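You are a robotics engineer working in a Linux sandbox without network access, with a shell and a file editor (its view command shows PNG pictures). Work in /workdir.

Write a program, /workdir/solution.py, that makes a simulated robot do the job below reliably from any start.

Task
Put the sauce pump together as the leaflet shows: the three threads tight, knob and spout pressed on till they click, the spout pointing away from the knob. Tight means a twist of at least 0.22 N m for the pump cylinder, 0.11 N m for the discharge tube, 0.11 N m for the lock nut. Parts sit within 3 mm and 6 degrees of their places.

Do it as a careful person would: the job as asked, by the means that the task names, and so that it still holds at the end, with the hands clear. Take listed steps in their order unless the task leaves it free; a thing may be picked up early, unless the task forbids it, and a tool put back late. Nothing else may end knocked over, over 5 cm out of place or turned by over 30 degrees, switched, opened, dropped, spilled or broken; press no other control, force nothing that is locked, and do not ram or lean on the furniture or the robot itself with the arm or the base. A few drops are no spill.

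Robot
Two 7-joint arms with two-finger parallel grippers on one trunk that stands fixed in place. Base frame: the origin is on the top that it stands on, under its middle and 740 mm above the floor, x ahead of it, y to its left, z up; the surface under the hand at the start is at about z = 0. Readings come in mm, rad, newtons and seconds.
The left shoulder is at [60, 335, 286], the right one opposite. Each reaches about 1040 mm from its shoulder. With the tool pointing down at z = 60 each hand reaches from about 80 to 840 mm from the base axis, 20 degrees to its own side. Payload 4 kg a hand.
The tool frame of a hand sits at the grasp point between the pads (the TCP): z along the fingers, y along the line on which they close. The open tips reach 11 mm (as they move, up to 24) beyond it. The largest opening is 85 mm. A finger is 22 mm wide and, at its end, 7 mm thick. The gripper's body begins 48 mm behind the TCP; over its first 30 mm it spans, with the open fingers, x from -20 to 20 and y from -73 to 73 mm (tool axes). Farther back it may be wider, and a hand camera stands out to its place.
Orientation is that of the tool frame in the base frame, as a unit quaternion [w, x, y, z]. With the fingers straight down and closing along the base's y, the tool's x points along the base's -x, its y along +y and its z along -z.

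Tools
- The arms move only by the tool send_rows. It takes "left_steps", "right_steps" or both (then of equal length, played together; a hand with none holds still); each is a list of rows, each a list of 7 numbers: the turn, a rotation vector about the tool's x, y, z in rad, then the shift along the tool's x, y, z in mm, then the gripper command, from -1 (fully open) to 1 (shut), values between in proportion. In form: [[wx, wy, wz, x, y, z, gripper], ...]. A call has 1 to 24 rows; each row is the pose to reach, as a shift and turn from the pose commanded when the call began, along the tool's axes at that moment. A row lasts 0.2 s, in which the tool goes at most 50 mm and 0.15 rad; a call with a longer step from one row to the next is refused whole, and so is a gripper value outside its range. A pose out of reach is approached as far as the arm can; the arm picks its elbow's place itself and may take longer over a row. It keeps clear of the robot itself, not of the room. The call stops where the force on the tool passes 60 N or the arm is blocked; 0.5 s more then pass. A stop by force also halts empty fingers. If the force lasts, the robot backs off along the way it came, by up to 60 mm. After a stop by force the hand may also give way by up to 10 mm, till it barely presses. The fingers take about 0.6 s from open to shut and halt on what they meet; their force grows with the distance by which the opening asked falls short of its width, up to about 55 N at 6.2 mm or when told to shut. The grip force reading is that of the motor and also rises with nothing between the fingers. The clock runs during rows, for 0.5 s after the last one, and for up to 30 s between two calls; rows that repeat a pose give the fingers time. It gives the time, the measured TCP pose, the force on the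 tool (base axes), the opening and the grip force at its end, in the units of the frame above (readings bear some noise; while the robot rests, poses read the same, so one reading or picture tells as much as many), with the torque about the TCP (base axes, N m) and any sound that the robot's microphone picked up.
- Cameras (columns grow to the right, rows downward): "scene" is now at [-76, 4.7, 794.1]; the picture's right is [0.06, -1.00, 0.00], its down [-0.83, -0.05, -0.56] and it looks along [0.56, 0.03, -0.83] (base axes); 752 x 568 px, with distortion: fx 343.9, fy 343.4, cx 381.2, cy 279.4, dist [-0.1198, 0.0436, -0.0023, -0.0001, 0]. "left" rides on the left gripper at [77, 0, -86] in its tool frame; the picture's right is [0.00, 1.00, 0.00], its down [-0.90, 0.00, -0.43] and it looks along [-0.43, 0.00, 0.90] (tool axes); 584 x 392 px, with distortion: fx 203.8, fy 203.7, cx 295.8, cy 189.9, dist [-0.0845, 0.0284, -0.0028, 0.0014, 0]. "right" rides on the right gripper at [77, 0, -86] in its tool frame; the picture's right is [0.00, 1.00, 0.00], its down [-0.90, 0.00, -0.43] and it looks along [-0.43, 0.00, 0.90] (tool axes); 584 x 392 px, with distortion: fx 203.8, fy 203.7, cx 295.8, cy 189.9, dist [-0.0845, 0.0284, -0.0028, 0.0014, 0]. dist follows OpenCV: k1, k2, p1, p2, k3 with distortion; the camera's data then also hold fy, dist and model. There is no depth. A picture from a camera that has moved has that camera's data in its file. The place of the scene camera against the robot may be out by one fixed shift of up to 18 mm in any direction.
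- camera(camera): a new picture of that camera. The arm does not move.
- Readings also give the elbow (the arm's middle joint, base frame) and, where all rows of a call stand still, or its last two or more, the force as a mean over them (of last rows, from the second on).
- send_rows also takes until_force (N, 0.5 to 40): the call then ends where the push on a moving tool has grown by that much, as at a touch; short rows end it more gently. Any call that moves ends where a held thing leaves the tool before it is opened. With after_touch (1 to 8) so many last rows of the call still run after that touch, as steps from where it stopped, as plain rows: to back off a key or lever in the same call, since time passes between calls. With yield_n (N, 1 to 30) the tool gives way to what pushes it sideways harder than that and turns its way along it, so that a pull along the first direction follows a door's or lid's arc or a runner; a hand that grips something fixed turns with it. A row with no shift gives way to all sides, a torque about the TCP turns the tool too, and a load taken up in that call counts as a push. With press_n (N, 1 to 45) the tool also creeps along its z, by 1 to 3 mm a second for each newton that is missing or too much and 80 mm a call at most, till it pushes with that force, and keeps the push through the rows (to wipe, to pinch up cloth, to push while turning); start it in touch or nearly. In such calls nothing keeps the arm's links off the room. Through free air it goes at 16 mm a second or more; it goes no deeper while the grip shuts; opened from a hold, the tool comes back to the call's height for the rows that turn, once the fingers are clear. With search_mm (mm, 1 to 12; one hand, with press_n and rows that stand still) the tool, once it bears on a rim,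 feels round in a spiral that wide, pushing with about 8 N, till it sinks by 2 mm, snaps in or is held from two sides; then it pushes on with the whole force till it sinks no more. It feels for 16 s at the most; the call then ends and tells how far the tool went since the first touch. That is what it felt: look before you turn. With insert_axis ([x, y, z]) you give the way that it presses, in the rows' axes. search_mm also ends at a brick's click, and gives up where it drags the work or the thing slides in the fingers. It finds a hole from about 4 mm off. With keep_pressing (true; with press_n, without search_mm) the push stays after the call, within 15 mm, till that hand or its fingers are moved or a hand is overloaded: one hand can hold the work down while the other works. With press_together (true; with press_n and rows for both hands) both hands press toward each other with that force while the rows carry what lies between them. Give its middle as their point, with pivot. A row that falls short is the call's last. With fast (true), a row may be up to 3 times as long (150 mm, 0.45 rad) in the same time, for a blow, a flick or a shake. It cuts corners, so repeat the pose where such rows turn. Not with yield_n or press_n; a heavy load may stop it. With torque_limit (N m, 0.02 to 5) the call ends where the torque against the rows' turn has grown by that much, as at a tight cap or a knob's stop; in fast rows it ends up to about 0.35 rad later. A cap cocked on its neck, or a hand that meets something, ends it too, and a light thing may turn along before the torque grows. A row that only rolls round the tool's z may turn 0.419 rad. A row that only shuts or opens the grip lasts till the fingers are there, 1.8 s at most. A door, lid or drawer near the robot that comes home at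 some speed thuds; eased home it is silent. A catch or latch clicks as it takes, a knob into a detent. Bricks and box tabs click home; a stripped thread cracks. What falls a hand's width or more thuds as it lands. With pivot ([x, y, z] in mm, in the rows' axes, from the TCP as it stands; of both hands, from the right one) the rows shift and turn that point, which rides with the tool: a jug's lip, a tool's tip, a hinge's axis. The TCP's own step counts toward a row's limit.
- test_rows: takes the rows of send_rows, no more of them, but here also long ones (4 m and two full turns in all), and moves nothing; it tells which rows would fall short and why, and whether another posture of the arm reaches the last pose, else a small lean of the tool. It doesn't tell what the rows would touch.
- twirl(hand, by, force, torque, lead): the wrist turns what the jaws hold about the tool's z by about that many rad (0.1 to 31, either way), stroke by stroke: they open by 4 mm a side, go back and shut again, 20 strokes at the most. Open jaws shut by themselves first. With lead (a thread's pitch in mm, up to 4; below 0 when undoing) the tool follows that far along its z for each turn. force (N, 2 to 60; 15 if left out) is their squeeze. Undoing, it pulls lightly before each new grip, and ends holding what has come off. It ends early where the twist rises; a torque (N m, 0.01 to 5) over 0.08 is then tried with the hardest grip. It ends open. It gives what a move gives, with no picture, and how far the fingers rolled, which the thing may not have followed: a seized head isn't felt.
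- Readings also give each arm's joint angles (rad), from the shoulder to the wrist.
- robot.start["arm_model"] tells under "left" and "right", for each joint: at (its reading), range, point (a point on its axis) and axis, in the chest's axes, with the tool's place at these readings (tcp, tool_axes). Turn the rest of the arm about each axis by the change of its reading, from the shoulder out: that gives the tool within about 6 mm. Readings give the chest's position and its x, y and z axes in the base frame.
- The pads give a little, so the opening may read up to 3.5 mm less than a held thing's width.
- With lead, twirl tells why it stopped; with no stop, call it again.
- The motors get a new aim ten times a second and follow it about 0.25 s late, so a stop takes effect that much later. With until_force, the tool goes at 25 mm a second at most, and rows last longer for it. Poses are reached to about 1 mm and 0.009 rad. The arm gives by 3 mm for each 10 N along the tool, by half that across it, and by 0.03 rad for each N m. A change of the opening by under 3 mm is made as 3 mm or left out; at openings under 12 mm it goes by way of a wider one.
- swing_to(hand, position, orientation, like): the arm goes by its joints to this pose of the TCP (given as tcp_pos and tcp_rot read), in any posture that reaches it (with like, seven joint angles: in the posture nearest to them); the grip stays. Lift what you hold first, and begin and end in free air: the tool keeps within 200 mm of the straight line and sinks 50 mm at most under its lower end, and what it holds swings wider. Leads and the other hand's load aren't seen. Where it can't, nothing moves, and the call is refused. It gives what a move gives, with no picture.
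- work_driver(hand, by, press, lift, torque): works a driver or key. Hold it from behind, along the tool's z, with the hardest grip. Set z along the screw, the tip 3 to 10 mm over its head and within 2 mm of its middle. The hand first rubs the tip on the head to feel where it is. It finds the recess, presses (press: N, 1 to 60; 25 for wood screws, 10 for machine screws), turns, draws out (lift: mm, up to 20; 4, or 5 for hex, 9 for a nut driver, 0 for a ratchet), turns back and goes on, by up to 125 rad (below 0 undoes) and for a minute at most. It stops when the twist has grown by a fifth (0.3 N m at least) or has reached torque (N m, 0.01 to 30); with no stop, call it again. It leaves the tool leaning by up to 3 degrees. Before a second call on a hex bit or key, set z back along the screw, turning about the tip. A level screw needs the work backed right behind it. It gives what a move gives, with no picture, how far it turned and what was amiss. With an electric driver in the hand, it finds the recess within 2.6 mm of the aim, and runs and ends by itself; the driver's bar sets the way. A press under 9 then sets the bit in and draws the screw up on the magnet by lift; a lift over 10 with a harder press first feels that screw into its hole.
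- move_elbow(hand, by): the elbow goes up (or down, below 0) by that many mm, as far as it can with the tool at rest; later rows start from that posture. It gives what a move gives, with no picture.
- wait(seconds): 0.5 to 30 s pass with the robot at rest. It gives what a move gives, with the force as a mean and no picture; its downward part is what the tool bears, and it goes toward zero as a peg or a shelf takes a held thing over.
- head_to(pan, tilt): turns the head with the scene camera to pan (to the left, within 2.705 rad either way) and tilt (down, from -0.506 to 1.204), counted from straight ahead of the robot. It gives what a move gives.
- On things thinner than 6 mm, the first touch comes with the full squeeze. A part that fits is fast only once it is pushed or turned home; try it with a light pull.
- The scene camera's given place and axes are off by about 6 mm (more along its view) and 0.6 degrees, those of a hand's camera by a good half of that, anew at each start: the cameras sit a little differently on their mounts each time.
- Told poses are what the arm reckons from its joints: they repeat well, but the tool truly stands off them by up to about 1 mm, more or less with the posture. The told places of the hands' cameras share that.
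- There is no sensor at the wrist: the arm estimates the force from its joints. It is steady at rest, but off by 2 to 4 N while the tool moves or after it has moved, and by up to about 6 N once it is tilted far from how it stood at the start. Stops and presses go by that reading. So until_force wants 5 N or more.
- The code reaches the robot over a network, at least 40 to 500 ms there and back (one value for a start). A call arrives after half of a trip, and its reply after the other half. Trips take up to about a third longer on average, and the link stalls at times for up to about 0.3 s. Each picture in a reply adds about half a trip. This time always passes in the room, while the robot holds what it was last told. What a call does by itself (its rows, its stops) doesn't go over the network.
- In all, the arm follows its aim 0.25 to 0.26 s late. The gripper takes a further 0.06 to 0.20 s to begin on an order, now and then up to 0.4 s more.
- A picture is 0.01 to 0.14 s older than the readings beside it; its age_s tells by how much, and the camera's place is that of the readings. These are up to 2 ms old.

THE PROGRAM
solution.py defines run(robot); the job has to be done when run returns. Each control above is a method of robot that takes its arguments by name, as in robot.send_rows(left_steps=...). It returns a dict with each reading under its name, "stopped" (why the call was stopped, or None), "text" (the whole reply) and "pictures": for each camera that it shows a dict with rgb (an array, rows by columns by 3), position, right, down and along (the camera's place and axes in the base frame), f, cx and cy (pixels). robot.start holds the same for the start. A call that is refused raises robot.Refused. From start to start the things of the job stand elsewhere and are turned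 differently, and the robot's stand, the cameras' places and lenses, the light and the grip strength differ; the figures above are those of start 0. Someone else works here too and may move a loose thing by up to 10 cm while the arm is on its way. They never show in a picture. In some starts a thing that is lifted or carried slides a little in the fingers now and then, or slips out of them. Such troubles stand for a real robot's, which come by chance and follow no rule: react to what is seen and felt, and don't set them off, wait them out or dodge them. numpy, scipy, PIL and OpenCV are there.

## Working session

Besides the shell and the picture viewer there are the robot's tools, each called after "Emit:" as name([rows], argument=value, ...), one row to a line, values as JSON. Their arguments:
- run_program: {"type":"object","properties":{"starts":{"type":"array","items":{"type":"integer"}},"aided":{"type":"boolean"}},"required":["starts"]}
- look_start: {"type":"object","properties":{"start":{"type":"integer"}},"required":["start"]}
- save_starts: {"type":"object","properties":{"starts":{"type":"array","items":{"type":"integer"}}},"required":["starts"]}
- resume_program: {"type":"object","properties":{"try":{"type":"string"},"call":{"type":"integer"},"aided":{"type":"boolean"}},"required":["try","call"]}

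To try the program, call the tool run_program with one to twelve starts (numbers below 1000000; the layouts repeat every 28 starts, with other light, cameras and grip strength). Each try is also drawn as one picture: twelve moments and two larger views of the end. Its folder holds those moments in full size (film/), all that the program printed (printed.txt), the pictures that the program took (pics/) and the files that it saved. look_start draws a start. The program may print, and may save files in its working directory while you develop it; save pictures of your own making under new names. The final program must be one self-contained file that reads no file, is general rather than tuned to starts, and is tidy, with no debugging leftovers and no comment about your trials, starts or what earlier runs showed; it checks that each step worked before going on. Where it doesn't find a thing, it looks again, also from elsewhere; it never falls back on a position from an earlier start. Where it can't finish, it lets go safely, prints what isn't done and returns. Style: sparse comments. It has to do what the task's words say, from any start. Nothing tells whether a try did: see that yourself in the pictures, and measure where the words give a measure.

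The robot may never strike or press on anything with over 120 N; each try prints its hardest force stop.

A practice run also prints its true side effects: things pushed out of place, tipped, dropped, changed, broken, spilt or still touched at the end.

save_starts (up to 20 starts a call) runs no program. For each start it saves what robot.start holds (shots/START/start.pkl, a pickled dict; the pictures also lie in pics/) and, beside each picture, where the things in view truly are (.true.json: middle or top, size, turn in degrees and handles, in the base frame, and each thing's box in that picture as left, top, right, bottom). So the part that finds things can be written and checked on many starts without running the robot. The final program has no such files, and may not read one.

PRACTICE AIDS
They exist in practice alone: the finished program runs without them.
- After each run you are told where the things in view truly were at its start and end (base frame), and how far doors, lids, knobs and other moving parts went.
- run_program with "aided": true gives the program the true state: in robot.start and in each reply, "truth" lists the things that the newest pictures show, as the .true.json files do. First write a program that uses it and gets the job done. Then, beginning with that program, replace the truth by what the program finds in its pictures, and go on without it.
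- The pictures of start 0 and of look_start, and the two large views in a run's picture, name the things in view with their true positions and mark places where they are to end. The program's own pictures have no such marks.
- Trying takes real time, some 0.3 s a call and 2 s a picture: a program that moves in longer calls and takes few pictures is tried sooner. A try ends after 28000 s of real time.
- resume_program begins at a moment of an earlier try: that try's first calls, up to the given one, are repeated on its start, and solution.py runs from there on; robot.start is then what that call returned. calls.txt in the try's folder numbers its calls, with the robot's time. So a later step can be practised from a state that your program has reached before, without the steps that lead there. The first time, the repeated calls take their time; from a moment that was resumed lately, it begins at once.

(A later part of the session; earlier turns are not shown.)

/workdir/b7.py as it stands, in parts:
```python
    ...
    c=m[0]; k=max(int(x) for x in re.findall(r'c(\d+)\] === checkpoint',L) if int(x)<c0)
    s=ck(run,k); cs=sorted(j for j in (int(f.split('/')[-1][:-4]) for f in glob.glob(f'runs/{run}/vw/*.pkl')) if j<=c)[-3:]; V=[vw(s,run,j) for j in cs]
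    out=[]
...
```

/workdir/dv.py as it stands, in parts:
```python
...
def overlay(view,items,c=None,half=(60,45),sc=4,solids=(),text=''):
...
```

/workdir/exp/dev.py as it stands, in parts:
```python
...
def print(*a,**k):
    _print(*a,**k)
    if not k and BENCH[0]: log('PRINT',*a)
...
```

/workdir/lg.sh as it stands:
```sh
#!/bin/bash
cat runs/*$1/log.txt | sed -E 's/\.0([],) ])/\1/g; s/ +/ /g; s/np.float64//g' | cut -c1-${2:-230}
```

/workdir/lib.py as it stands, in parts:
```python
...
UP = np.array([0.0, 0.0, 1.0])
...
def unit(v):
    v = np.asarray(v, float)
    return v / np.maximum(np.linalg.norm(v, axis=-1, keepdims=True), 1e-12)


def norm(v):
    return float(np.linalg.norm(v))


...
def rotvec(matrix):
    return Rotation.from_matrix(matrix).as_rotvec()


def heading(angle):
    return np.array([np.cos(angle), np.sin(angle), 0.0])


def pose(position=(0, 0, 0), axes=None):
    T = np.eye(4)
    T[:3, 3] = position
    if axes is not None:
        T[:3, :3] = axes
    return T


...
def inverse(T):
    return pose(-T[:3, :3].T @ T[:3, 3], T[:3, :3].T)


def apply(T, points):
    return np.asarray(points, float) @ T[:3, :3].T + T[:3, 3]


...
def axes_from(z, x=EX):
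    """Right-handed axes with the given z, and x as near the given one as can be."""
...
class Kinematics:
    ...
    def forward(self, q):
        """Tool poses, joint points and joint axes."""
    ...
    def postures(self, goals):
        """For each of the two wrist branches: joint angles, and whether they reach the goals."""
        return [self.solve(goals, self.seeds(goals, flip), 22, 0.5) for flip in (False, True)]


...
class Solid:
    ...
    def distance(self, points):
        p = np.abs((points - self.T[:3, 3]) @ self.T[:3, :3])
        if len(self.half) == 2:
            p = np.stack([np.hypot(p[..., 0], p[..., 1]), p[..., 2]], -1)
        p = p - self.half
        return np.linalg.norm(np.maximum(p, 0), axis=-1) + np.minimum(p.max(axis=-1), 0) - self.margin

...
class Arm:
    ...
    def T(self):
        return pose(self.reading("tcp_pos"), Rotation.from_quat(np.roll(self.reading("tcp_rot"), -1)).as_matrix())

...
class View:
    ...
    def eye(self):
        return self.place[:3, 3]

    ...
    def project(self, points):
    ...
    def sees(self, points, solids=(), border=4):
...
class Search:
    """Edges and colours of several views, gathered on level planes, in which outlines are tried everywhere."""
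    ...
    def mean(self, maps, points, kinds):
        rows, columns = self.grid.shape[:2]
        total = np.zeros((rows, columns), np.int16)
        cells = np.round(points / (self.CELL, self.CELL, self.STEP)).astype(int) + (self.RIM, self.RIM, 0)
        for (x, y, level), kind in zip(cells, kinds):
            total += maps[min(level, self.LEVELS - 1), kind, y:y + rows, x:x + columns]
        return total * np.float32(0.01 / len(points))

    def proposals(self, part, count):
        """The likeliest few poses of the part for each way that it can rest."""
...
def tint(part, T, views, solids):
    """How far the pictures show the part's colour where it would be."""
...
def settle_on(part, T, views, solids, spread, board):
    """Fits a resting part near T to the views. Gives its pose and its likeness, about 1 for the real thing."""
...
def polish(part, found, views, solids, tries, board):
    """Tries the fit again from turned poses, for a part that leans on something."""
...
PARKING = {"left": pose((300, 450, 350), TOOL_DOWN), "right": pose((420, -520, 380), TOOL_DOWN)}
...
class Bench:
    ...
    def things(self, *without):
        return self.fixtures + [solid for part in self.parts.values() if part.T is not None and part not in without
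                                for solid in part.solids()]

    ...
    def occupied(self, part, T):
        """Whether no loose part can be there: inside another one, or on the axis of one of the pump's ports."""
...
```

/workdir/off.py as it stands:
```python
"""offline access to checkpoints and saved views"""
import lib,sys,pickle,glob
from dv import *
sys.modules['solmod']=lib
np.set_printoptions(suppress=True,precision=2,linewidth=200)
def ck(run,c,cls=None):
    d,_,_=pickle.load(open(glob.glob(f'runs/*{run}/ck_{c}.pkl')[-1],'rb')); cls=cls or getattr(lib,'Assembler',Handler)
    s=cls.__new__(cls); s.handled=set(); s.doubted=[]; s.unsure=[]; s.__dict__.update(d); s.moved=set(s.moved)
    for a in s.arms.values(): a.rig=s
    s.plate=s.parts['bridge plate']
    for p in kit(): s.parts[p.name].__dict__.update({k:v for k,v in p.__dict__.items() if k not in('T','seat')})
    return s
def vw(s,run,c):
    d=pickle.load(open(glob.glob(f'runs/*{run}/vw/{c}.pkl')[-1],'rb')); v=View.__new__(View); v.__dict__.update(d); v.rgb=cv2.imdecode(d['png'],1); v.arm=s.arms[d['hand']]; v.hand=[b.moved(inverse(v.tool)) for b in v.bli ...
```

```bash
cd /workdir; ./lg.sh 066_start214 250 | sed -n 112,134p; sed -n 515,560p runs/066_start214/calls.txt | cut -c1-220; cat src/c_collide.py src/b_kin.py
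```

```text
[899s c514] > move_elbow {'hand': 'right', 'by': 83.56341698412587} right hand out of reach, approached as far as the arm can: row 1
[900s c515] > send_rows {} right hand out of reach, approached as far as the arm can: row 1 (row 1: the arm would meet the other arm; short by 12 mm and 0.07 rad)
[900s c516] > move_elbow {'hand': 'right', 'by': 84.40369638982452} right hand out of reach, approached as far as the arm can: row 1
[901s c517] > send_rows {} right hand out of reach, approached as far as the arm can: row 1 (row 1: the arm would meet the other arm; short by 20 mm and 0 rad)
[902s c518] > move_elbow {'hand': 'right', 'by': 84.31282841181724} right hand out of reach, approached as far as the arm can: row 1
[903s c519] > send_rows {} right hand out of reach, approached as far as the arm can: row 1 (row 1: the arm would meet the other arm; short by 22 mm and 0.017 rad)
[904s c520] > move_elbow {'hand': 'right', 'by': 84.31282841181724} right hand out of reach, approached as far as the arm can: row 1
[905s c521] > send_rows {} right hand out of reach, approached as far as the arm can: row 1 (row 1: the arm would meet the other arm; short by 20 mm and 0 rad)
[906s c522] > move_elbow {'hand': 'right', 'by': 84.31282841181724} right hand out of reach, approached as far as the arm can: row 1
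[906s c523] > send_rows {} right hand out of reach, approached as far as the arm can: row 1 (row 1: the arm would meet the other arm; short by 20 mm and 0 rad)
[907s c524] > move_elbow {'hand': 'right', 'by': 84.31282841181724} right hand out of reach, approached as far as the arm can: row 1
[908s c525] > send_rows {} right hand out of reach, approached as far as the arm can: row 1 (row 1: the arm would meet the other arm; short by 20 mm and 0 rad)
[909s c526] > send_rows {} right hand out of reach, approached as far as the arm can: row 1 (row 1: the arm would meet the other arm; short by 20 mm and 0 rad)
[911s c527] > send_rows {} right hand out of reach, approached as far as the arm can: row 1 (row 1: the arm would meet the other arm; short by 6 mm and 0 rad)
[912s c528] > send_rows {} right hand out of reach, approached as far as the arm can: row 1 (row 1: the arm would meet the other arm; short by 20 mm and 0 rad)
[913s c529] > send_rows {} right hand out of reach, approached as far as the arm can: row 1 (row 1: the arm would meet the other arm; short by 20 mm and 0 rad)
[915s c529] ! insert the right hand can't get at the pump
[915s c529] PRINT bridge plate: the right hand can't get at the pump
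[915s c530] > move_elbow {'hand': 'right', 'by': 84.31282841181724} right hand out of reach, approached as far as the arm can: row 1
[916s c531] > send_rows {} right hand out of reach, approached as far as the arm can: row 1 (row 1: the arm would meet the other arm; short by 21 mm and 0 rad)
[924s c534] > send_rows {} right hand out of reach, approached as far as the arm can: row 10 (row 10: the arm would meet the other arm; short by 21 mm and 0 rad)
[929s c535] > send_rows {} right hand out of reach, approached as far as the arm can: row 3 (row 3: the arm would meet the other arm; short by 11 mm and 0 rad)
[930s c536] > send_rows {} right hand out of reach, approached as far as the arm can: row 1 (row 1: the arm would meet the other arm; short by 13 mm and 0.017 rad)
515 900.5 s send_rows
516 901.4 s move_elbow
517 902.1 s send_rows
518 903.0 s move_elbow
519 903.8 s send_rows
520 904.7 s move_elbow
521 905.5 s send_rows
522 906.3 s move_elbow
523 907.1 s send_rows
524 908.0 s move_elbow
525 908.8 s send_rows
526 911.0 s send_rows
527 911.8 s send_rows
528 912.6 s send_rows
529 914.9 s send_rows
530 915.9 s move_elbow
531 919.0 s send_rows
532 921.4 s send_rows
533 924.0 s move_elbow
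534 929.4 s send_rows
535 930.5 s send_rows
536 931.3 s send_rows
537 932.1 s send_rows
538 934.8 s send_rows
539 937.2 s send_rows
540 940.0 s send_rows
541 942.5 s send_rows
542 944.7 s send_rows
543 947.5 s send_rows
544 949.9 s send_rows
545 950.8 s send_rows
546 952.6 s send_rows
547 955.0 s send_rows
548 957.6 s move_elbow
549 963.0 s send_rows
550 966.3 s send_rows
551 968.4 s move_elbow
552 973.3 s send_rows
553 975.7 s send_rows
554 977.6 s send_rows
555 980.3 s swing_to
556 983.9 s send_rows
557 984.0 s camera
558 985.2 s send_rows
559 987.1 s send_rows
560 988.0 s send_rows
PALM = -48.0


def finger_reach(opening):
    """How far the finger tips stand beyond the TCP."""
    return 24.3 - 0.92 * (57.15 - np.sqrt(57.15**2 - (opening / 2 - 4.9) ** 2))


def lattice(xs, ys, zs, radius):
    return np.array([(x, y, z, radius) for x in xs for y in ys for z in zs], float)


def chain(a, b, radius, spacing=0.8):
    count = int(np.ceil(norm(np.subtract(b, a)) / (spacing * radius))) + 1
    return np.column_stack([np.linspace(a, b, count), np.full(count, radius)])


HAND_BODY = np.vstack([
    lattice((-10, 0, 10), (-24, -12, 0, 12, 24), (-58, -72, -88), 11),
    chain((0, 0, -120), (0, 0, -250), 41, 0.5), lattice((0,), (0,), (-275, -310), 56),
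    lattice((-46,), (-9, 9), (-92, -110), 14), lattice((-28, 28), (-14, 14), (-108,), 13),
    lattice((78, 86), (-5, 5), (-97,), 17), chain((45, 0, -116), (68, 0, -104), 14),
    lattice((45, 68), (-34, -12, 12, 34), (-154,), 17)])


def hand_spheres(opening):
    """The hand as spheres (x, y, z, radius) in the tool frame."""
    tip, y = finger_reach(opening), opening / 2
    knuckle = (62 + 0.04 * opening, -70 - 0.15 * opening)
    finger = np.vstack([
        lattice((-11, 0, 11), (y, y + 7), (tip,), 0),
        lattice((-7.5, 0, 7.5), (y + 3.5,), tip - np.arange(3.5, 36, 6), 3.5),
        lattice((-7, 0, 7), (y + 8,), tip - np.arange(13, 36, 7), 4),
        *[chain((x, y + 8, tip - 44), (x, 13, -78), 8, 1.2) for x in (-12, 0, 12)],
        *[chain((x, y + 21, tip - 43), (x, knuckle[0] - 6, knuckle[1]), 9, 1.2) for x in (-8, 8)],
        *[chain((x, knuckle[0] - 6, knuckle[1]), (x, 34, -88), 9, 1.2) for x in (-6, 6)]])
    return np.vstack([finger, finger * (1, -1, 1, 1), HAND_BODY])


def carried(spheres, poses):
    """Spheres of a rigid body at each of the poses: (poses, spheres, 4)."""
    centres = spheres[:, :3] @ poses[:, :3, :3].transpose(0, 2, 1) + poses[:, None, :3, 3]
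    return np.concatenate([centres, np.broadcast_to(spheres[:, 3:], centres.shape[:2] + (1,))], 2)


class Solid:
    """A box (three half sizes) or an upright cylinder (radius and half height) round the origin of T."""

    def __init__(self, T, half, margin=0.0):
        self.T, self.half, self.margin = T, np.array(half, float), margin

    def distance(self, points):
        p = np.abs((points - self.T[:3, 3]) @ self.T[:3, :3])
        if len(self.half) == 2:
            p = np.stack([np.hypot(p[..., 0], p[..., 1]), p[..., 2]], -1)
        p = p - self.half
        return np.linalg.norm(np.maximum(p, 0), axis=-1) + np.minimum(p.max(axis=-1), 0) - self.margin

    def moved(self, T, margin=0.0):
        return Solid(T @ self.T, self.half, self.margin + margin)

    def hides(self, points, eye, grow):
        """Which of the points it hides from the eye."""
        p, e = (points - self.T[:3, 3]) @ self.T[:3, :3], (eye - self.T[:3, 3]) @ self.T[:3, :3]
        d, half = e - p + 1e-9, self.half + grow
        flat = slice(0, 3) if len(half) == 3 else slice(2, 3)
        h = half if len(half) == 3 else half[1:]
        a, b = (-h - p[:, flat]) / d[:, flat], (h - p[:, flat]) / d[:, flat]
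        enter, leave = np.minimum(a, b).max(axis=1), np.maximum(a, b).min(axis=1)
        if len(half) == 2:
            dd = (d[:, :2] ** 2).sum(1)
            nearest = -(p[:, :2] * d[:, :2]).sum(1) / dd
            inside = nearest**2 - ((p[:, :2] ** 2).sum(1) - half[0] ** 2) / dd
            span = np.where(inside > 0, np.sqrt(np.abs(inside)), -1.0)
            enter, leave = np.maximum(enter, nearest - span), np.minimum(leave, nearest + span)
        return (leave > np.maximum(enter, 0)) & (enter < 1)


def bar(a, b, half_x, half_y):
    a, b = np.array(a, float), np.array(b, float)
    return Solid(pose((a + b) / 2, axes_from(b - a)), (half_x, half_y, norm(b - a) / 2))


def hand_solids(opening):
    """The parts of the hand that stand in a camera's way, in the tool frame."""
    tip, y = finger_reach(opening), opening / 2
    solids = [bar((0, 0, PALM), (0, 0, -100), 15, 38), Solid(pose((0, 0, -200)), (39, 100))]
    for s in (-1, 1):
        solids += [bar((0, s * (y + 3.5), tip), (0, s * (y + 3.5), tip - 38), 11, 3.5),
                   bar((0, s * (y + 9), tip - 9), (0, s * (y + 9), tip - 45), 9, 4),
                   bar((0, s * (y + 9), tip - 38), (0, s * 13, -84), 20, 8),
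                   bar((0, s * (y + 4), tip - 43), (0, s * (y + 32), tip - 48), 15, 8),
                   bar((0, s * (y + 23), tip - 43), (0, s * (56 + 0.08 * opening), -85), 15, 10)]
    return solids


def clearance(spheres, solids, enough=40.0):
    """Least distance of each set of spheres from the solids, told up to `enough`."""
    least = np.full(len(spheres), enough)
    low = (spheres[..., :3] - spheres[..., 3:]).min(axis=1)
    high = (spheres[..., :3] + spheres[..., 3:]).max(axis=1)
    for solid in solids:
        extent = np.abs(solid.T[:3, :3]) @ solid.half[[0, -2, -1]] + solid.margin + enough
        a, b = solid.T[:3, 3] - extent, solid.T[:3, 3] + extent
        near = np.flatnonzero((low < b).all(axis=1) & (high > a).all(axis=1) & (least > -5))
        if len(near):
            s = spheres[near]
            least[near] = np.minimum(least[near], (solid.distance(s[..., :3]) - s[..., 3]).min(axis=1))
    return least
class Kinematics:
    """Forward and inverse kinematics of one arm, for many poses at once."""

    def __init__(self, model, chest):
        self.at = np.array(model["at"])
        self.low, self.high = np.array(model["range"]).T
        self.low[3] = 0.2  # a straight elbow is kept out of all plans
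        self.points = apply(chest, model["point"])
        self.axes = unit(np.array(model["axis"]) @ chest[:3, :3].T)
        tool = np.array(model["tool_axes"]).T
        self.tool = chest @ pose(model["tcp"], axes_from(tool[:, 2], tool[:, 0]))
        self.skew = np.array([np.cross(np.eye(3), a) for a in self.axes])

    def forward(self, q):
        """Tool poses, joint points and joint axes."""
        n = len(q)
        R, t = np.tile(np.eye(3), (n, 1, 1)), np.zeros((n, 3))
        points, axes = np.empty((n, 7, 3)), np.empty((n, 7, 3))
        for j in range(7):
            points[:, j], axes[:, j] = R @ self.points[j] + t, R @ self.axes[j]
            a, K = (q[:, j] - self.at[j])[:, None, None], self.skew[j]
            R = R @ (np.eye(3) + np.sin(a) * K + (1 - np.cos(a)) * (K @ K))
            t = points[:, j] - R @ self.points[j]
        T = np.tile(np.eye(4), (n, 1, 1))
        T[:, :3, :3], T[:, :3, 3] = R @ self.tool[:3, :3], R @ self.tool[:3, 3] + t
        return T, points, axes

    def margin(self, q):
        return np.minimum(q - self.low, self.high - q).min(axis=-1)

    def solve(self, goals, seeds, rounds=25, settle=0.0):
        """Joint angles near the seeds; with settle the elbow also drifts up and joints off their ends."""
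        q = np.array(np.broadcast_to(seeds, (len(goals), 7)))
        for k in range(rounds + 1):
            T, points, axes = self.forward(q)
            miss = np.hstack([(goals[:, :3, 3] - T[:, :3, 3]) / 300,
                              rotvec(goals[:, :3, :3] @ T[:, :3, :3].transpose(0, 2, 1))])
            if k == rounds:
                break
            J = np.concatenate([np.cross(axes, T[:, None, :3, 3] - points) / 300, axes], 2).transpose(0, 2, 1)
            pinv = J.transpose(0, 2, 1) @ np.linalg.inv(J @ J.transpose(0, 2, 1) + 1e-3 * np.eye(6))
            step = (pinv @ miss[..., None])[..., 0]
            if settle and k < rounds - 4:
                wish = np.clip(self.low + 0.6 - q, 0, 1) - np.clip(q - self.high + 0.6, 0, 1)
                wish[:, :3] += np.cross(axes[:, :3], points[:, None, 3] - points[:, :3])[..., 2] / 600
                wish[:, 2] -= 0.1 * q[:, 2]
                step += settle * (wish - (pinv @ (J @ wish[..., None]))[..., 0])
            step /= np.maximum(1, np.abs(step).max(axis=1, keepdims=True) / 0.5)
            q = np.clip(q + step, self.low, self.high)
        return q, np.linalg.norm(miss, axis=1) < 0.005

    def seeds(self, goals, flip=False):
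        """Elbow-up postures with the wrist turned for each goal."""
        wrist = goals[:, :3, 3] - goals[:, :3, 2] * norm(self.tool[:3, 3] - self.points[5])
        upper, fore = norm(self.points[3] - self.points[1]), norm(self.points[5] - self.points[3])
        way = wrist - self.points[1]
        far = np.clip(np.linalg.norm(way, axis=1), 200, upper + fore - 3)
        q = np.zeros((len(goals), 7))
        q[:, 0] = np.arctan2(way[:, 1], way[:, 0]) * np.sign(self.axes[0, 2])
        q[:, 1] = np.arccos(np.clip(unit(way)[:, 2], -1, 1)) - np.arccos((upper**2 + far**2 - fore**2) / (2 * upper * far))
        q[:, 3] = np.pi - np.arccos((upper**2 + fore**2 - far**2) / (2 * upper * fore))
        z = goals[:, :3, 2]

        def turn(a, b, about):
            return np.arctan2((np.cross(a, b) * about).sum(1), (a * b).sum(1))

        T, _, axes = self.forward(q)
        q[:, 4] = turn(axes[:, 5], unit(np.cross(T[:, :3, 2], z)) * (-1 if flip else 1), axes[:, 4])
        T, _, axes = self.forward(q)
        q[:, 5] = turn(T[:, :3, 2], z, axes[:, 5])
        T, _, axes = self.forward(q)
        q[:, 6] = turn(T[:, :3, 0], goals[:, :3, 0], axes[:, 6])
        return np.clip(q, self.low, self.high)

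    def postures(self, goals):
        """For each of the two wrist branches: joint angles, and whether they reach the goals."""
        return [self.solve(goals, self.seeds(goals, flip), 22, 0.5) for flip in (False, True)]
```

```bash
cd /workdir; export OMP_NUM_THREADS=1 OPENBLAS_NUM_THREADS=1; cat > b8.py <<'EOF'
from off import *
run='066_start220'; s=ck(run,53); p=s.parts['cylinder']; P=np.array([435,-135,26.])
print(apply(inverse(s.board),P))
ims=[]
for c in sorted(int(f.split('/')[-1][:-4]) for f in glob.glob(f'runs/{run}/vw/*.pkl')):
    if c<200 or 365<c<400:
        v=vw(s,run,c); x,y=v.project(P).astype(int)
        if 20<x<564 and 20<y<372 and v.sees(P[None])[0]:
            im=cv2.copyMakeBorder(v.rgb,80,80,80,80,0)
            im=cv2.resize(im[y+20:y+140,x+20:x+140,::-1],(240,240),interpolation=cv2.INTER_CUBIC); cv2.putText(im,str(c),(2,14),0,.5,(0,0,255),1); ims.append((norm(v.eye-P),im))
ims=[i for _,i in sorted(ims,key=lambda a:a[0])]
ims=ims[:15]+[ims[0]*0]*(15-len(ims[:15]))
cv2.imwrite('v/a.png',np.vstack([np.hstack(ims[i:i+5]) for i in (0,5,10)]))
EOF
python3 b8.py; ./lg.sh 066_start220 200 | grep -E "plan cyl|examine|!" | head -20
```

```text
[-54.87 123.14  25.52]
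[200s c60] examine white ball 0.5s True [236.6 -75. 20. ] t 0 like 1.16 th [0, 1]
[249s c88] examine blue ball 0.3s True [171.8 -45.9 18.5] t 0 like 0.99 th [10, 11]
[294s c116] examine seal 0.4s True [-130.1 -104.4 22.5] t 0 like 1.07 th [20, 21]
[459s c182] plan cylinder 2.1s right to [-132. -18. 12.] t0 w 40.6 pitch 60 tool tilt 44 -> 60 from [-245.3 -275.5 29.8] t 74.9
[726s c266] ! examine the cylinder is not to be found
[726s c266] ! take the cylinder is not to be found
[1053s c373] plan cylinder 2.0s right to [-132. -18. 12.] t0 w 40.6 pitch 60 tool tilt 45 -> 60 from [-243.2 -271.7 29. ] t 76.6
[1083s c380] examine cylinder 1.5s False [-240.5 -270.9 32.1] t 88 like 0.41 th [32, 33]
[1083s c380] plan cylinder 1.6s right to [-132. -18. 12.] t0 w 40.6 pitch 75 tool tilt 46 -> 75 from [-240.5 -270.9 32.1] t 88.0
[1322s c459] ! examine the cylinder is not to be found
[1322s c459] ! take the cylinder is not to be found
[1322s c459] ! carry_out the cylinder could not be mounted
```

View /workdir/v/a.png

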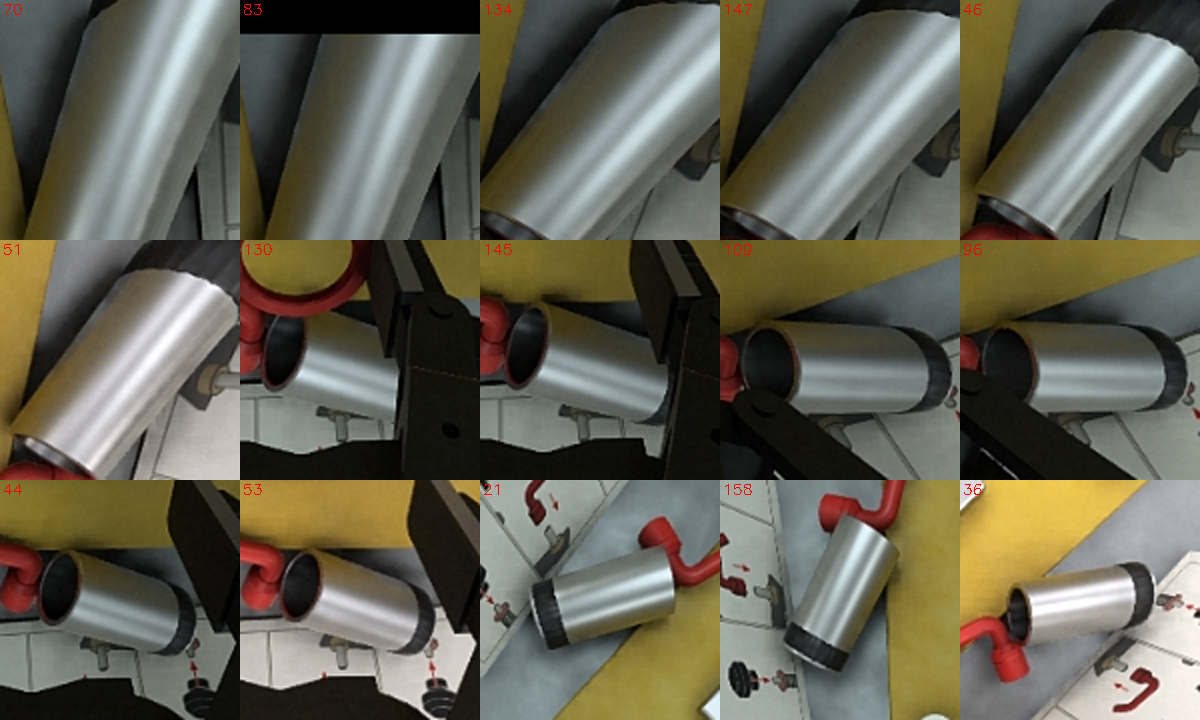

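```bash
cd /workdir; export OMP_NUM_THREADS=1 OPENBLAS_NUM_THREADS=1; cat > b8.py <<'EOF'
from off import *
run='066_start220'; s=ck(run,53); p=s.parts['cylinder']; P=np.array([435,-135,26.])
for f in s.fixtures[18:]: print(apply(inverse(s.board),f.T[:3,3]),f.half,np.degrees(rotvec((inverse(s.board)@f.T)[:3,:3])), f.distance(P))
print('true leaflet',apply(inverse(s.board),(256,-158,133)))
V=[vw(s,run,c) for c in sorted(int(f.split('/')[-1][:-4]) for f in glob.glob(f'runs/{run}/vw/*.pkl')) if c<39]
print([round(v.sees(P[None]+np.eye(3)*5,s.things()).mean(),1) for v in V])
EOF
python3 b8.py; ls runs/066_start220/pics | head -5; grep -n "def overlay" -A12 dv.py
```

```text
[ 59.47 239.59 133.26] [210.    1.5 148.5] [-26.91  -1.17   4.9 ] 43.76155231923858
[ 57.05 267.23   0.86] [210.  96.   1.] [0. 0. 5.] 44.09478901457849
[ 53.57 307.08  79.86] [170.  55.  80.] [0. 0. 5.] 118.29974391093268
true leaflet [ 55.24 266.13 132.52]
[np.float64(0.0), np.float64(0.0), np.float64(1.0), np.float64(1.0), np.float64(1.0), np.float64(1.0), np.float64(0.0), np.float64(1.0), np.float64(1.0), np.float64(1.0)]
000_left.json
000_left.png
000_right.json
000_right.png
000_scene.json
32:def overlay(view,items,c=None,half=(60,45),sc=4,solids=(),text=''):
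33-    if c is None: x0,y0=0,0; im=view.rgb[...,::-1]
34-    else:
35-        x,y=np.clip(np.int32(view.project(np.array(c,float))),0,[583,391]); x0,y0=x-half[0],y-half[1]
36-        im=cv2.copyMakeBorder(view.rgb[...,::-1],300,300,300,300,0)[y0+300:y0+300+2*half[1],x0+300:x0+300+2*half[0]]
37-    im=cv2.resize(im,None,fx=sc,fy=sc,interpolation=cv2.INTER_CUBIC)
38-    for k,(shape,T) in enumerate(items):
39-        p,_,_=shape.edges(apply(inverse(T),view.eye)); p=apply(T,p)
40-        if not len(p): continue
41-        for uv in view.project(p[view.sees(p,solids)]):
42-            cv2.circle(im,tuple(np.int32(((uv-(x0,y0)+.5)*sc-.5)*8)),9,((0,255,0),(255,0,255),(255,255,0))[k%3],-1,cv2.LINE_AA,3)
43-    cv2.putText(im,text,(2,13),0,.45,(255,255,255),1)
44-    return im
```

```bash
cd /workdir; export OMP_NUM_THREADS=1 OPENBLAS_NUM_THREADS=1; cat > b8.py <<'EOF'
from off import *
run='066_start220'; s=ck(run,53); p=s.parts['cylinder']; P=np.array([435,-135,26.])
V=[vw(s,run,c) for c in sorted(int(f.split('/')[-1][:-4]) for f in glob.glob(f'runs/{run}/vw/*.pkl')) if c<39]
known=s.things()
def show(T): return apply(inverse(s.board)@T,p.middle).round(), (s.board[:3,:3].T@T[:3,2])
m=Search(V,s.board,known,(-540,-290),(480,250)); items=[]
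for T in m.proposals(p,4):
    f=settle_on(p,T,V,known,3.5,s.board); print(*show(T),'->',*show(f[0]),'%.2f'%f[1],s.occupied(p,f[0]))
for a in (-167,13):
  for tl in (0,.1,-.1):
    ax=heading(np.radians(a))+tl*UP; T=pose(P-unit(ax)*42.3,axes_from(ax)); f=settle_on(p,T,V,known,3.5,s.board); print('true',a,*show(f[0]),'%.2f'%f[1],'tint %.2f'%tint(p,f[0],V,known),s.occupied(p,f[0])); items.append(f)
T=max(items,key=lambda f:f[1])[0]
cv2.imwrite('v/a.png',np.hstack([overlay(v,[(p.shape,T)],P,(50,50),3,known) for v in sorted(V,key=lambda v:norm(v.eye-P))[:4]]))
EOF
python3 b8.py
```

```text
[-302. -256.   42.] [0. 0. 1.] -> [-305. -258.   43.] [-0.02  0.06  1.  ] 0.32 False
[-74. 130.  42.] [0. 0. 1.] -> [-73. 133.  43.] [-0.01 -0.03  1.  ] 0.37 False
[-260. -256.   42.] [0. 0. 1.] -> [-269. -258.   43.] [0.02 0.05 1.  ] 0.34 False
[-216. -256.   42.] [0. 0. 1.] -> [-214. -257.   44.] [0.05 0.06 1.  ] 0.30 False
[-276. -256.   21.] [-1.  0.  0.] -> [-276. -252.   21.] [-1.   -0.    0.01] 0.41 False
[-316. -256.   21.] [-1.  0.  0.] -> [-314. -251.   21.] [-1.   -0.03 -0.05] 0.37 False
[-234. -256.   21.] [-1.  0.  0.] -> [-234. -252.   21.] [-1.   -0.03 -0.03] 0.43 False
[-358. -256.   21.] [-1.  0.  0.] -> [-354. -251.   22.] [-1.   -0.05 -0.05] 0.33 False
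[-80. 136.  42.] [ 0.  0. -1.] -> [-84. 139.  43.] [ 0.04  0.   -1.  ] 0.29 False
[-360. -262.   42.] [ 0.  0. -1.] -> [-354. -260.   43.] [ 0.04 -0.03 -1.  ] 0.19 False
[-62. 134.  42.] [ 0.  0. -1.] -> [-59. 132.  43.] [-0.03 -0.   -1.  ] 0.35 False
[-268. -262.   42.] [ 0.  0. -1.] -> [-269. -260.   43.] [-0.01 -0.02 -1.  ] 0.29 False
true -167 [-61. 128.  29.] [ 0.46  0.89 -0.05] 0.23 tint 0.81 False
true -167 [-61. 128.  29.] [ 0.47  0.88 -0.06] 0.23 tint 0.82 False
true -167 [-60. 129.  31.] [0.47 0.88 0.01] 0.26 tint 0.84 False
true 13 [-62. 125.  30.] [-0.45 -0.89  0.07] 0.27 tint 0.97 False
true 13 [-55. 125.  31.] [-0.64 -0.7   0.3 ] 0.25 tint 0.97 False
true 13 [-63. 124.  35.] [-0.44 -0.89 -0.11] 0.29 tint 0.96 False
```

View /workdir/v/a.png

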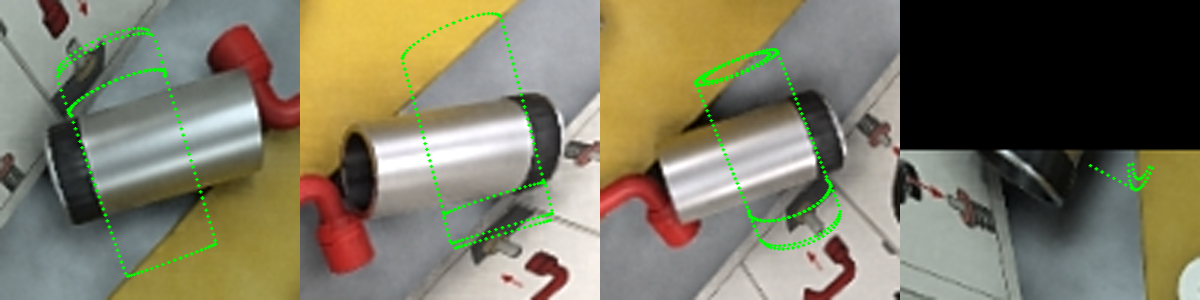

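```bash
cd /workdir; export OMP_NUM_THREADS=1 OPENBLAS_NUM_THREADS=1; cat > b8.py <<'EOF'
from off import *
import time
run='066_start220'; s=ck(run,53); p=s.parts['cylinder']; P=np.array([435,-135,26.])
V=[vw(s,run,c) for c in sorted(int(f.split('/')[-1][:-4]) for f in glob.glob(f'runs/{run}/vw/*.pkl')) if c<39]
known=s.things()
def show(T): return apply(inverse(s.board)@T,p.middle).round(), (s.board[:3,:3].T@T[:3,2])
m=Search(V,s.board,known,(-540,-290),(480,250)); items=[]
for T in m.proposals(p,14):
    if abs(T[2,2])<.5:
        t=time.process_time(); f=settle_on(p,T,V,known,3.5,s.board); print(*show(T),'->',*show(f[0]),'%.2f'%f[1],s.occupied(p,f[0]),'%.2fs'%(time.process_time()-t)); items.append(f)
f=max(items,key=lambda f:f[1]); f=polish(p,f,V,known,8,s.board); print(*show(f[0]),f[1]); T=f[0]
G=apply(s.board,(-276,-256,21))
cv2.imwrite('v/a.png',np.hstack([overlay(v,[(p.shape,T)],P,(50,50),3,known) for v in sorted(V,key=lambda v:norm(v.eye-P))[:2]]+[overlay(v,[],G,(150,150),1,known) for v in sorted(V,key=lambda v:norm(v.eye-G))[:2]]))
EOF
python3 b8.py
```

```text
[-276. -256.   21.] [-1.  0.  0.] -> [-276. -252.   21.] [-1.   -0.    0.01] 0.41 False 0.06s
[-316. -256.   21.] [-1.  0.  0.] -> [-314. -251.   21.] [-1.   -0.03 -0.05] 0.37 False 0.06s
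[-234. -256.   21.] [-1.  0.  0.] -> [-234. -252.   21.] [-1.   -0.03 -0.03] 0.43 False 0.06s
[-358. -256.   21.] [-1.  0.  0.] -> [-354. -251.   22.] [-1.   -0.05 -0.05] 0.33 False 0.06s
[-58. 120.  21.] [ 0.88 -0.47  0.  ] -> [-53. 123.  26.] [ 0.84 -0.52  0.16] 0.83 False 0.10s
[-194. -258.   21.] [1. 0. 0.] -> [-194. -252.   21.] [1.   0.   0.01] 0.35 False 0.08s
[-290. -256.   21.] [1. 0. 0.] -> [-290. -252.   21.] [ 1.   -0.02 -0.01] 0.38 False 0.08s
[-250. -256.   21.] [1. 0. 0.] -> [-250. -252.   21.] [ 1.   -0.01 -0.02] 0.43 False 0.06s
[-398. -256.   21.] [-1.  0.  0.] -> [-395. -251.   21.] [-1.   -0.04 -0.05] 0.32 False 0.06s
[ 294. -254.   21.] [-1.  0.  0.] -> [ 295. -255.   21.] [-1.   -0.   -0.02] 0.47 False 0.02s
[-330. -256.   21.] [1. 0. 0.] -> [-328. -248.   23.] [0.99 0.09 0.1 ] 0.39 False 0.06s
[ 254. -254.   21.] [-1.  0.  0.] -> [ 253. -253.   23.] [-1.   -0.01  0.02] 0.22 False 0.09s
[ 214. -254.   21.] [-1.  0.  0.] -> [ 212. -255.   21.] [-1.    0.02  0.03] 0.21 False 0.10s
[  20. -258.   21.] [-1.  0.  0.] -> [  22. -255.   21.] [-1.    0.    0.01] 0.21 False 0.13s
[-52. 123.  27.] [ 0.84 -0.53  0.15] 0.8317776872266868
```

View /workdir/v/a.png

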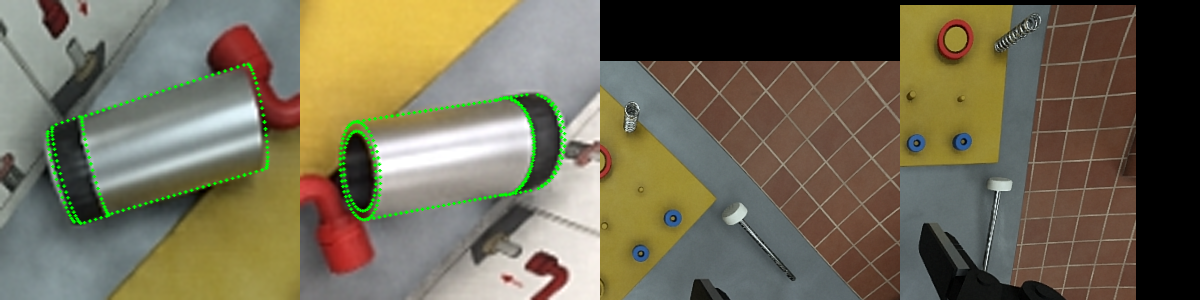

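```bash
cd /workdir; ./lg.sh 066_start214 250 | sed -n 96,112p; ./lg.sh 066_start214 250 | sed -n 152,166p; ls runs/066_start214/film runs/066_start214 | head -40; grep -c "meet the other arm" runs/06[236]_*/log.txt | grep -v ":0"; grep -h -o "(row [0-9]*: [a-z ]*;" runs/06[236]_*/log.txt | sed 's/row [0-9]*//' | sort | uniq -c
```

```text
[816s c475] taken plunger width 8.1/7.8 now 8.1 grip 43.4
[829s c480] pump 0.1s sup 0.69 moved 0.3 [-2.6 0.9] -2.9 [65, 66]
[829s c480] held plunger 0.66 d [-0.54 -0.26 -0.04] [ 0. 0.2 -0. ] end [ -0.21 -0.72 163.98] th 67
[829s c480] mouth off (tool) [ 0.05 -0.13 0. ] [68]
[841s c488] probe plunger sunk 66.2/66 end [-23.9 -1. 49.8] F [1. 0. 3.] 
[850s c494] pump 0.5s sup 0.65 moved 0.1 [-2.5 0.8] -3 [69, 70]
[850s c494] inspect plunger like 1.50 d [-0.2 0.1 0. ] rot [ 0. 0.4 -0. ] [71, 72] True
[850s c494] 
[850s c494] === checkpoint plunger
[850s c494] plan bridge plate 0.4s right final w 56 pitch 0 tool tilt 0 -> 0 from [ 205.4 -135.1 23.7] t 0.4
[882s c504] examine bridge plate 0.2s True [ 204.5 -135.1 23.5] t 0 like 0.95 th [73, 74]
[889s c508] taken bridge plate width 55.9/56 now 55.9 grip 43.6
[889s c509] > send_rows {} right hand out of reach, approached as far as the arm can: row 8 (row 8: the arm would meet the other arm; short by 11 mm and 0 rad)
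[895s c510] > send_rows {} right hand out of reach, approached as far as the arm can: row 3 (row 3: the arm would meet the other arm; short by 10 mm and 0.052 rad)
[897s c512] > move_elbow {'hand': 'right', 'by': 83.59370428699219} right hand out of reach, approached as far as the arm can: row 1
[898s c513] > send_rows {} right hand out of reach, approached as far as the arm can: row 1 (row 1: the arm would meet the other arm; short by 20 mm and 0 rad)
[899s c514] > move_elbow {'hand': 'right', 'by': 83.56341698412587} right hand out of reach, approached as far as the arm can: row 1
[978s c558] > swing_to {'hand': 'right'} 
[984s c560] held bridge plate 0.17 d [-0.01 2.14 0.16] [-0.1 -0.6 0.1] end [19.65 2.09 16.11] th 75
[1010s c574] pump 0.8s sup 0.68 moved 1.3 [-1.7 -0.2] -3 [76, 77, 78]
[1038s c585] search 1.8s 3 views; missing []
[1038s c585] plan bridge plate 19.4s right to [-132. -18. 16.] t0 w 56 pitch 0 tool tilt 1 -> 0 from [-142.9 51.6 14.6] t 1.0
[1068s c590] GONE [array([-297., 97., 13.])] ['guide bush']
[1068s c590] search 4.3s 2 views; missing ['guide bush']
[1068s c590] examine bridge plate 4.6s False [-144. 52.2 14.5] t 0 like 0.95 th [79, 80]
[1068s c590] plan bridge plate 0.3s right final w 56 pitch 0 tool tilt 0 -> 0 from [-144. 52.2 14.5] t 0.0
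[1080s c595] examine bridge plate 0.3s True [-144. 52.2 14.5] t 0 like 0.94 th [81, 82]
[1087s c600] taken bridge plate width 55.9/56 now 55.9 grip 43.4
[1102s c605] pump 0.1s sup 0.62 moved 0.6 [-2.1 -0.7] -2.6 [83, 84]
[1102s c605] held bridge plate 0.68 d [-0.31 -0.24 0.09] [ 0. -0.7 -0.3] end [20.03 -0.18 21.18] th 85
[1102s c605] mouth off (tool) [ 0.29 -0.07 -0. ] [86]
[1115s c613] probe bridge plate sunk 50.7/48.5 end [ -0.3 -1.5 167.9] F [ 1. -2. 0.] 
runs/066_start214:
calls.txt
ck_1012.pkl
ck_1042.pkl
ck_1081.pkl
ck_1165.pkl
ck_128.pkl
ck_158.pkl
ck_313.pkl
ck_465.pkl
ck_494.pkl
ck_51.pkl
ck_630.pkl
ck_79.pkl
ck_845.pkl
ck_924.pkl
ck_954.pkl
ck_984.pkl
film
film.png
log.txt
pics
printed.txt
solution.py
th
vw

runs/066_start214/film:
00_0s.png
01_55s.png
02_136s.png
03_216s.png
04_340s.png
05_525s.png
06_804s.png
07_995s.png
08_1239s.png
09_1529s.png
10_1888s.png
11_2207s.png
runs/066_start214/log.txt:28
     28 (: the arm would meet the other arm;
```

```bash
cd /workdir; export OMP_NUM_THREADS=1 OPENBLAS_NUM_THREADS=1; cat > b9.py <<'EOF'
from off import *
run='066_start214'; s=ck(run,494)
L,R=s.arms['left'],s.arms['right']
print('left now',L.T[:3,3],L.q, 'right',R.T[:3,3])
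for c in (502,504,560):
    try: v=vw(s,run,c); print(c,v.arm.name,v.tool[:3,3],v.tool[:3,0],v.tool[:3,2])
    except Exception as e: print(c,e)
ims=[vw(s,run,c).rgb[...,::-1] for c in (504,560)]
f=cv2.imread(f'runs/{run}/film/07_995s.png'); f=cv2.resize(f,(int(f.shape[1]*392/f.shape[0]),392))
cv2.imwrite('v/a.png',np.hstack([f]+ims))
q=L.kin.postures(PARKING['left'][None])[0][0]; print(L.kin.forward(q)[1][0].round())
q=R.kin.postures(PARKING['right'][None])[0][0]; print(R.kin.forward(q)[1][0].round())
EOF
python3 b9.py
```

```text
left now [421.3  62.4 264. ] [ 1.15  0.43  0.77  1.56 -0.31  1.28  0.88] right [ 418.7 -518.3  382.2]
502 right [349.51 286.71  88.82] [0.71 0.71 0.  ] [ 0. -0. -1.]
504 right [348.84 312.39  86.96] [ 0.71 -0.7  -0.  ] [-0. -0. -1.]
560 right [455.43 -58.81  61.6 ] [ 0.7  -0.71  0.  ] [ 0.01  0.   -1.  ]
[[ 60. 330. 157.]
 [ 57. 334. 286.]
 [ 36. 328. 495.]
 [ 21. 311. 704.]
 [207. 402. 675.]
 [300. 450. 660.]
 [300. 450. 492.]]
[[  60. -330.  157.]
 [  58. -335.  286.]
 [  99. -357.  491.]
 [ 145. -368.  696.]
 [ 328. -467.  692.]
 [ 420. -520.  690.]
 [ 420. -520.  522.]]
```

View /workdir/v/a.png

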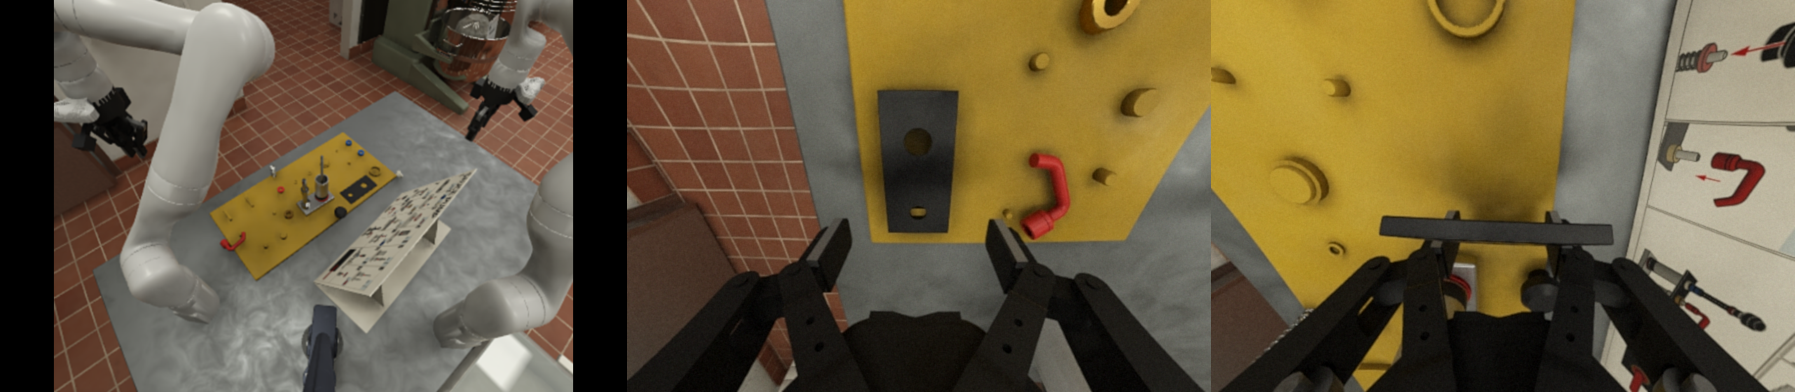

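```bash
cd /workdir; export OMP_NUM_THREADS=1; python3 - <<'EOF'
import cv2,numpy as np
ims=[cv2.resize(cv2.imread(f'runs/066_start{s}/pics/000_scene.png'),(500,378)) for s in (196,205,214)]
ims2=[cv2.resize(cv2.imread(f'runs/066_start{s}/film/'+sorted(__import__('os').listdir(f'runs/066_start{s}/film'))[-1]),(500,378)) for s in (196,205,223)]
cv2.imwrite('v/a.png',np.vstack([np.hstack(ims),np.hstack(ims2)]))
EOF
grep -n "PARKING\|make_way\|POSTS" src/*.py | cut -c1-150
```

```text
src/i_bench.py:2:POSTS = [Solid(pose((60, y, 150)), (60, 190)) for y in (-335, 335)] + [Solid(pose((-60, 0, 400)), (70, 50, 450))]
src/i_bench.py:4:PARKING = {"left": pose((300, 450, 350), TOOL_DOWN), "right": pose((420, -520, 380), TOOL_DOWN)}
src/i_bench.py:39:    def make_way(self, arm, solids=None):
src/i_bench.py:42:            if other is not arm and gap(other.T, PARKING[other.name])[0] > 30:
src/i_bench.py:43:                other.travel(PARKING[other.name], solids or self.solids())
src/i_bench.py:47:        return [TABLE, *POSTS, Solid(self.board @ pose((0, -40, 90)), (420, 200, 85)),
src/i_bench.py:70:            self.make_way(arm, solids)
src/i_bench.py:106:            arm.travel(PARKING[arm.name], [Solid(pose((500, 0, 0)), (2000, 2000, 280))])
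src/i_bench.py:116:        self.fixtures = POSTS + [
src/i_bench.py:121:            self.make_way(arm)
src/i_bench.py:139:                T, likeness = settle_on(part, self.board @ part.home, views, POSTS, 1.0, self.board)
src/i_bench.py:183:        self.make_way(arm)
src/j_handling.py:37:            first += 0.5 * (gap(arm.T, PARKING[arm.name])[0] < 30)
src/j_handling.py:147:        self.make_way(arm)
src/k_steps.py:284:        self.make_way(arm)
src/k_steps.py:314:        self.make_way(arm)
src/k_steps.py:337:        self.make_way(arm)
src/k_steps.py:558:                arm.travel(PARKING[arm.name], self.solids())
```

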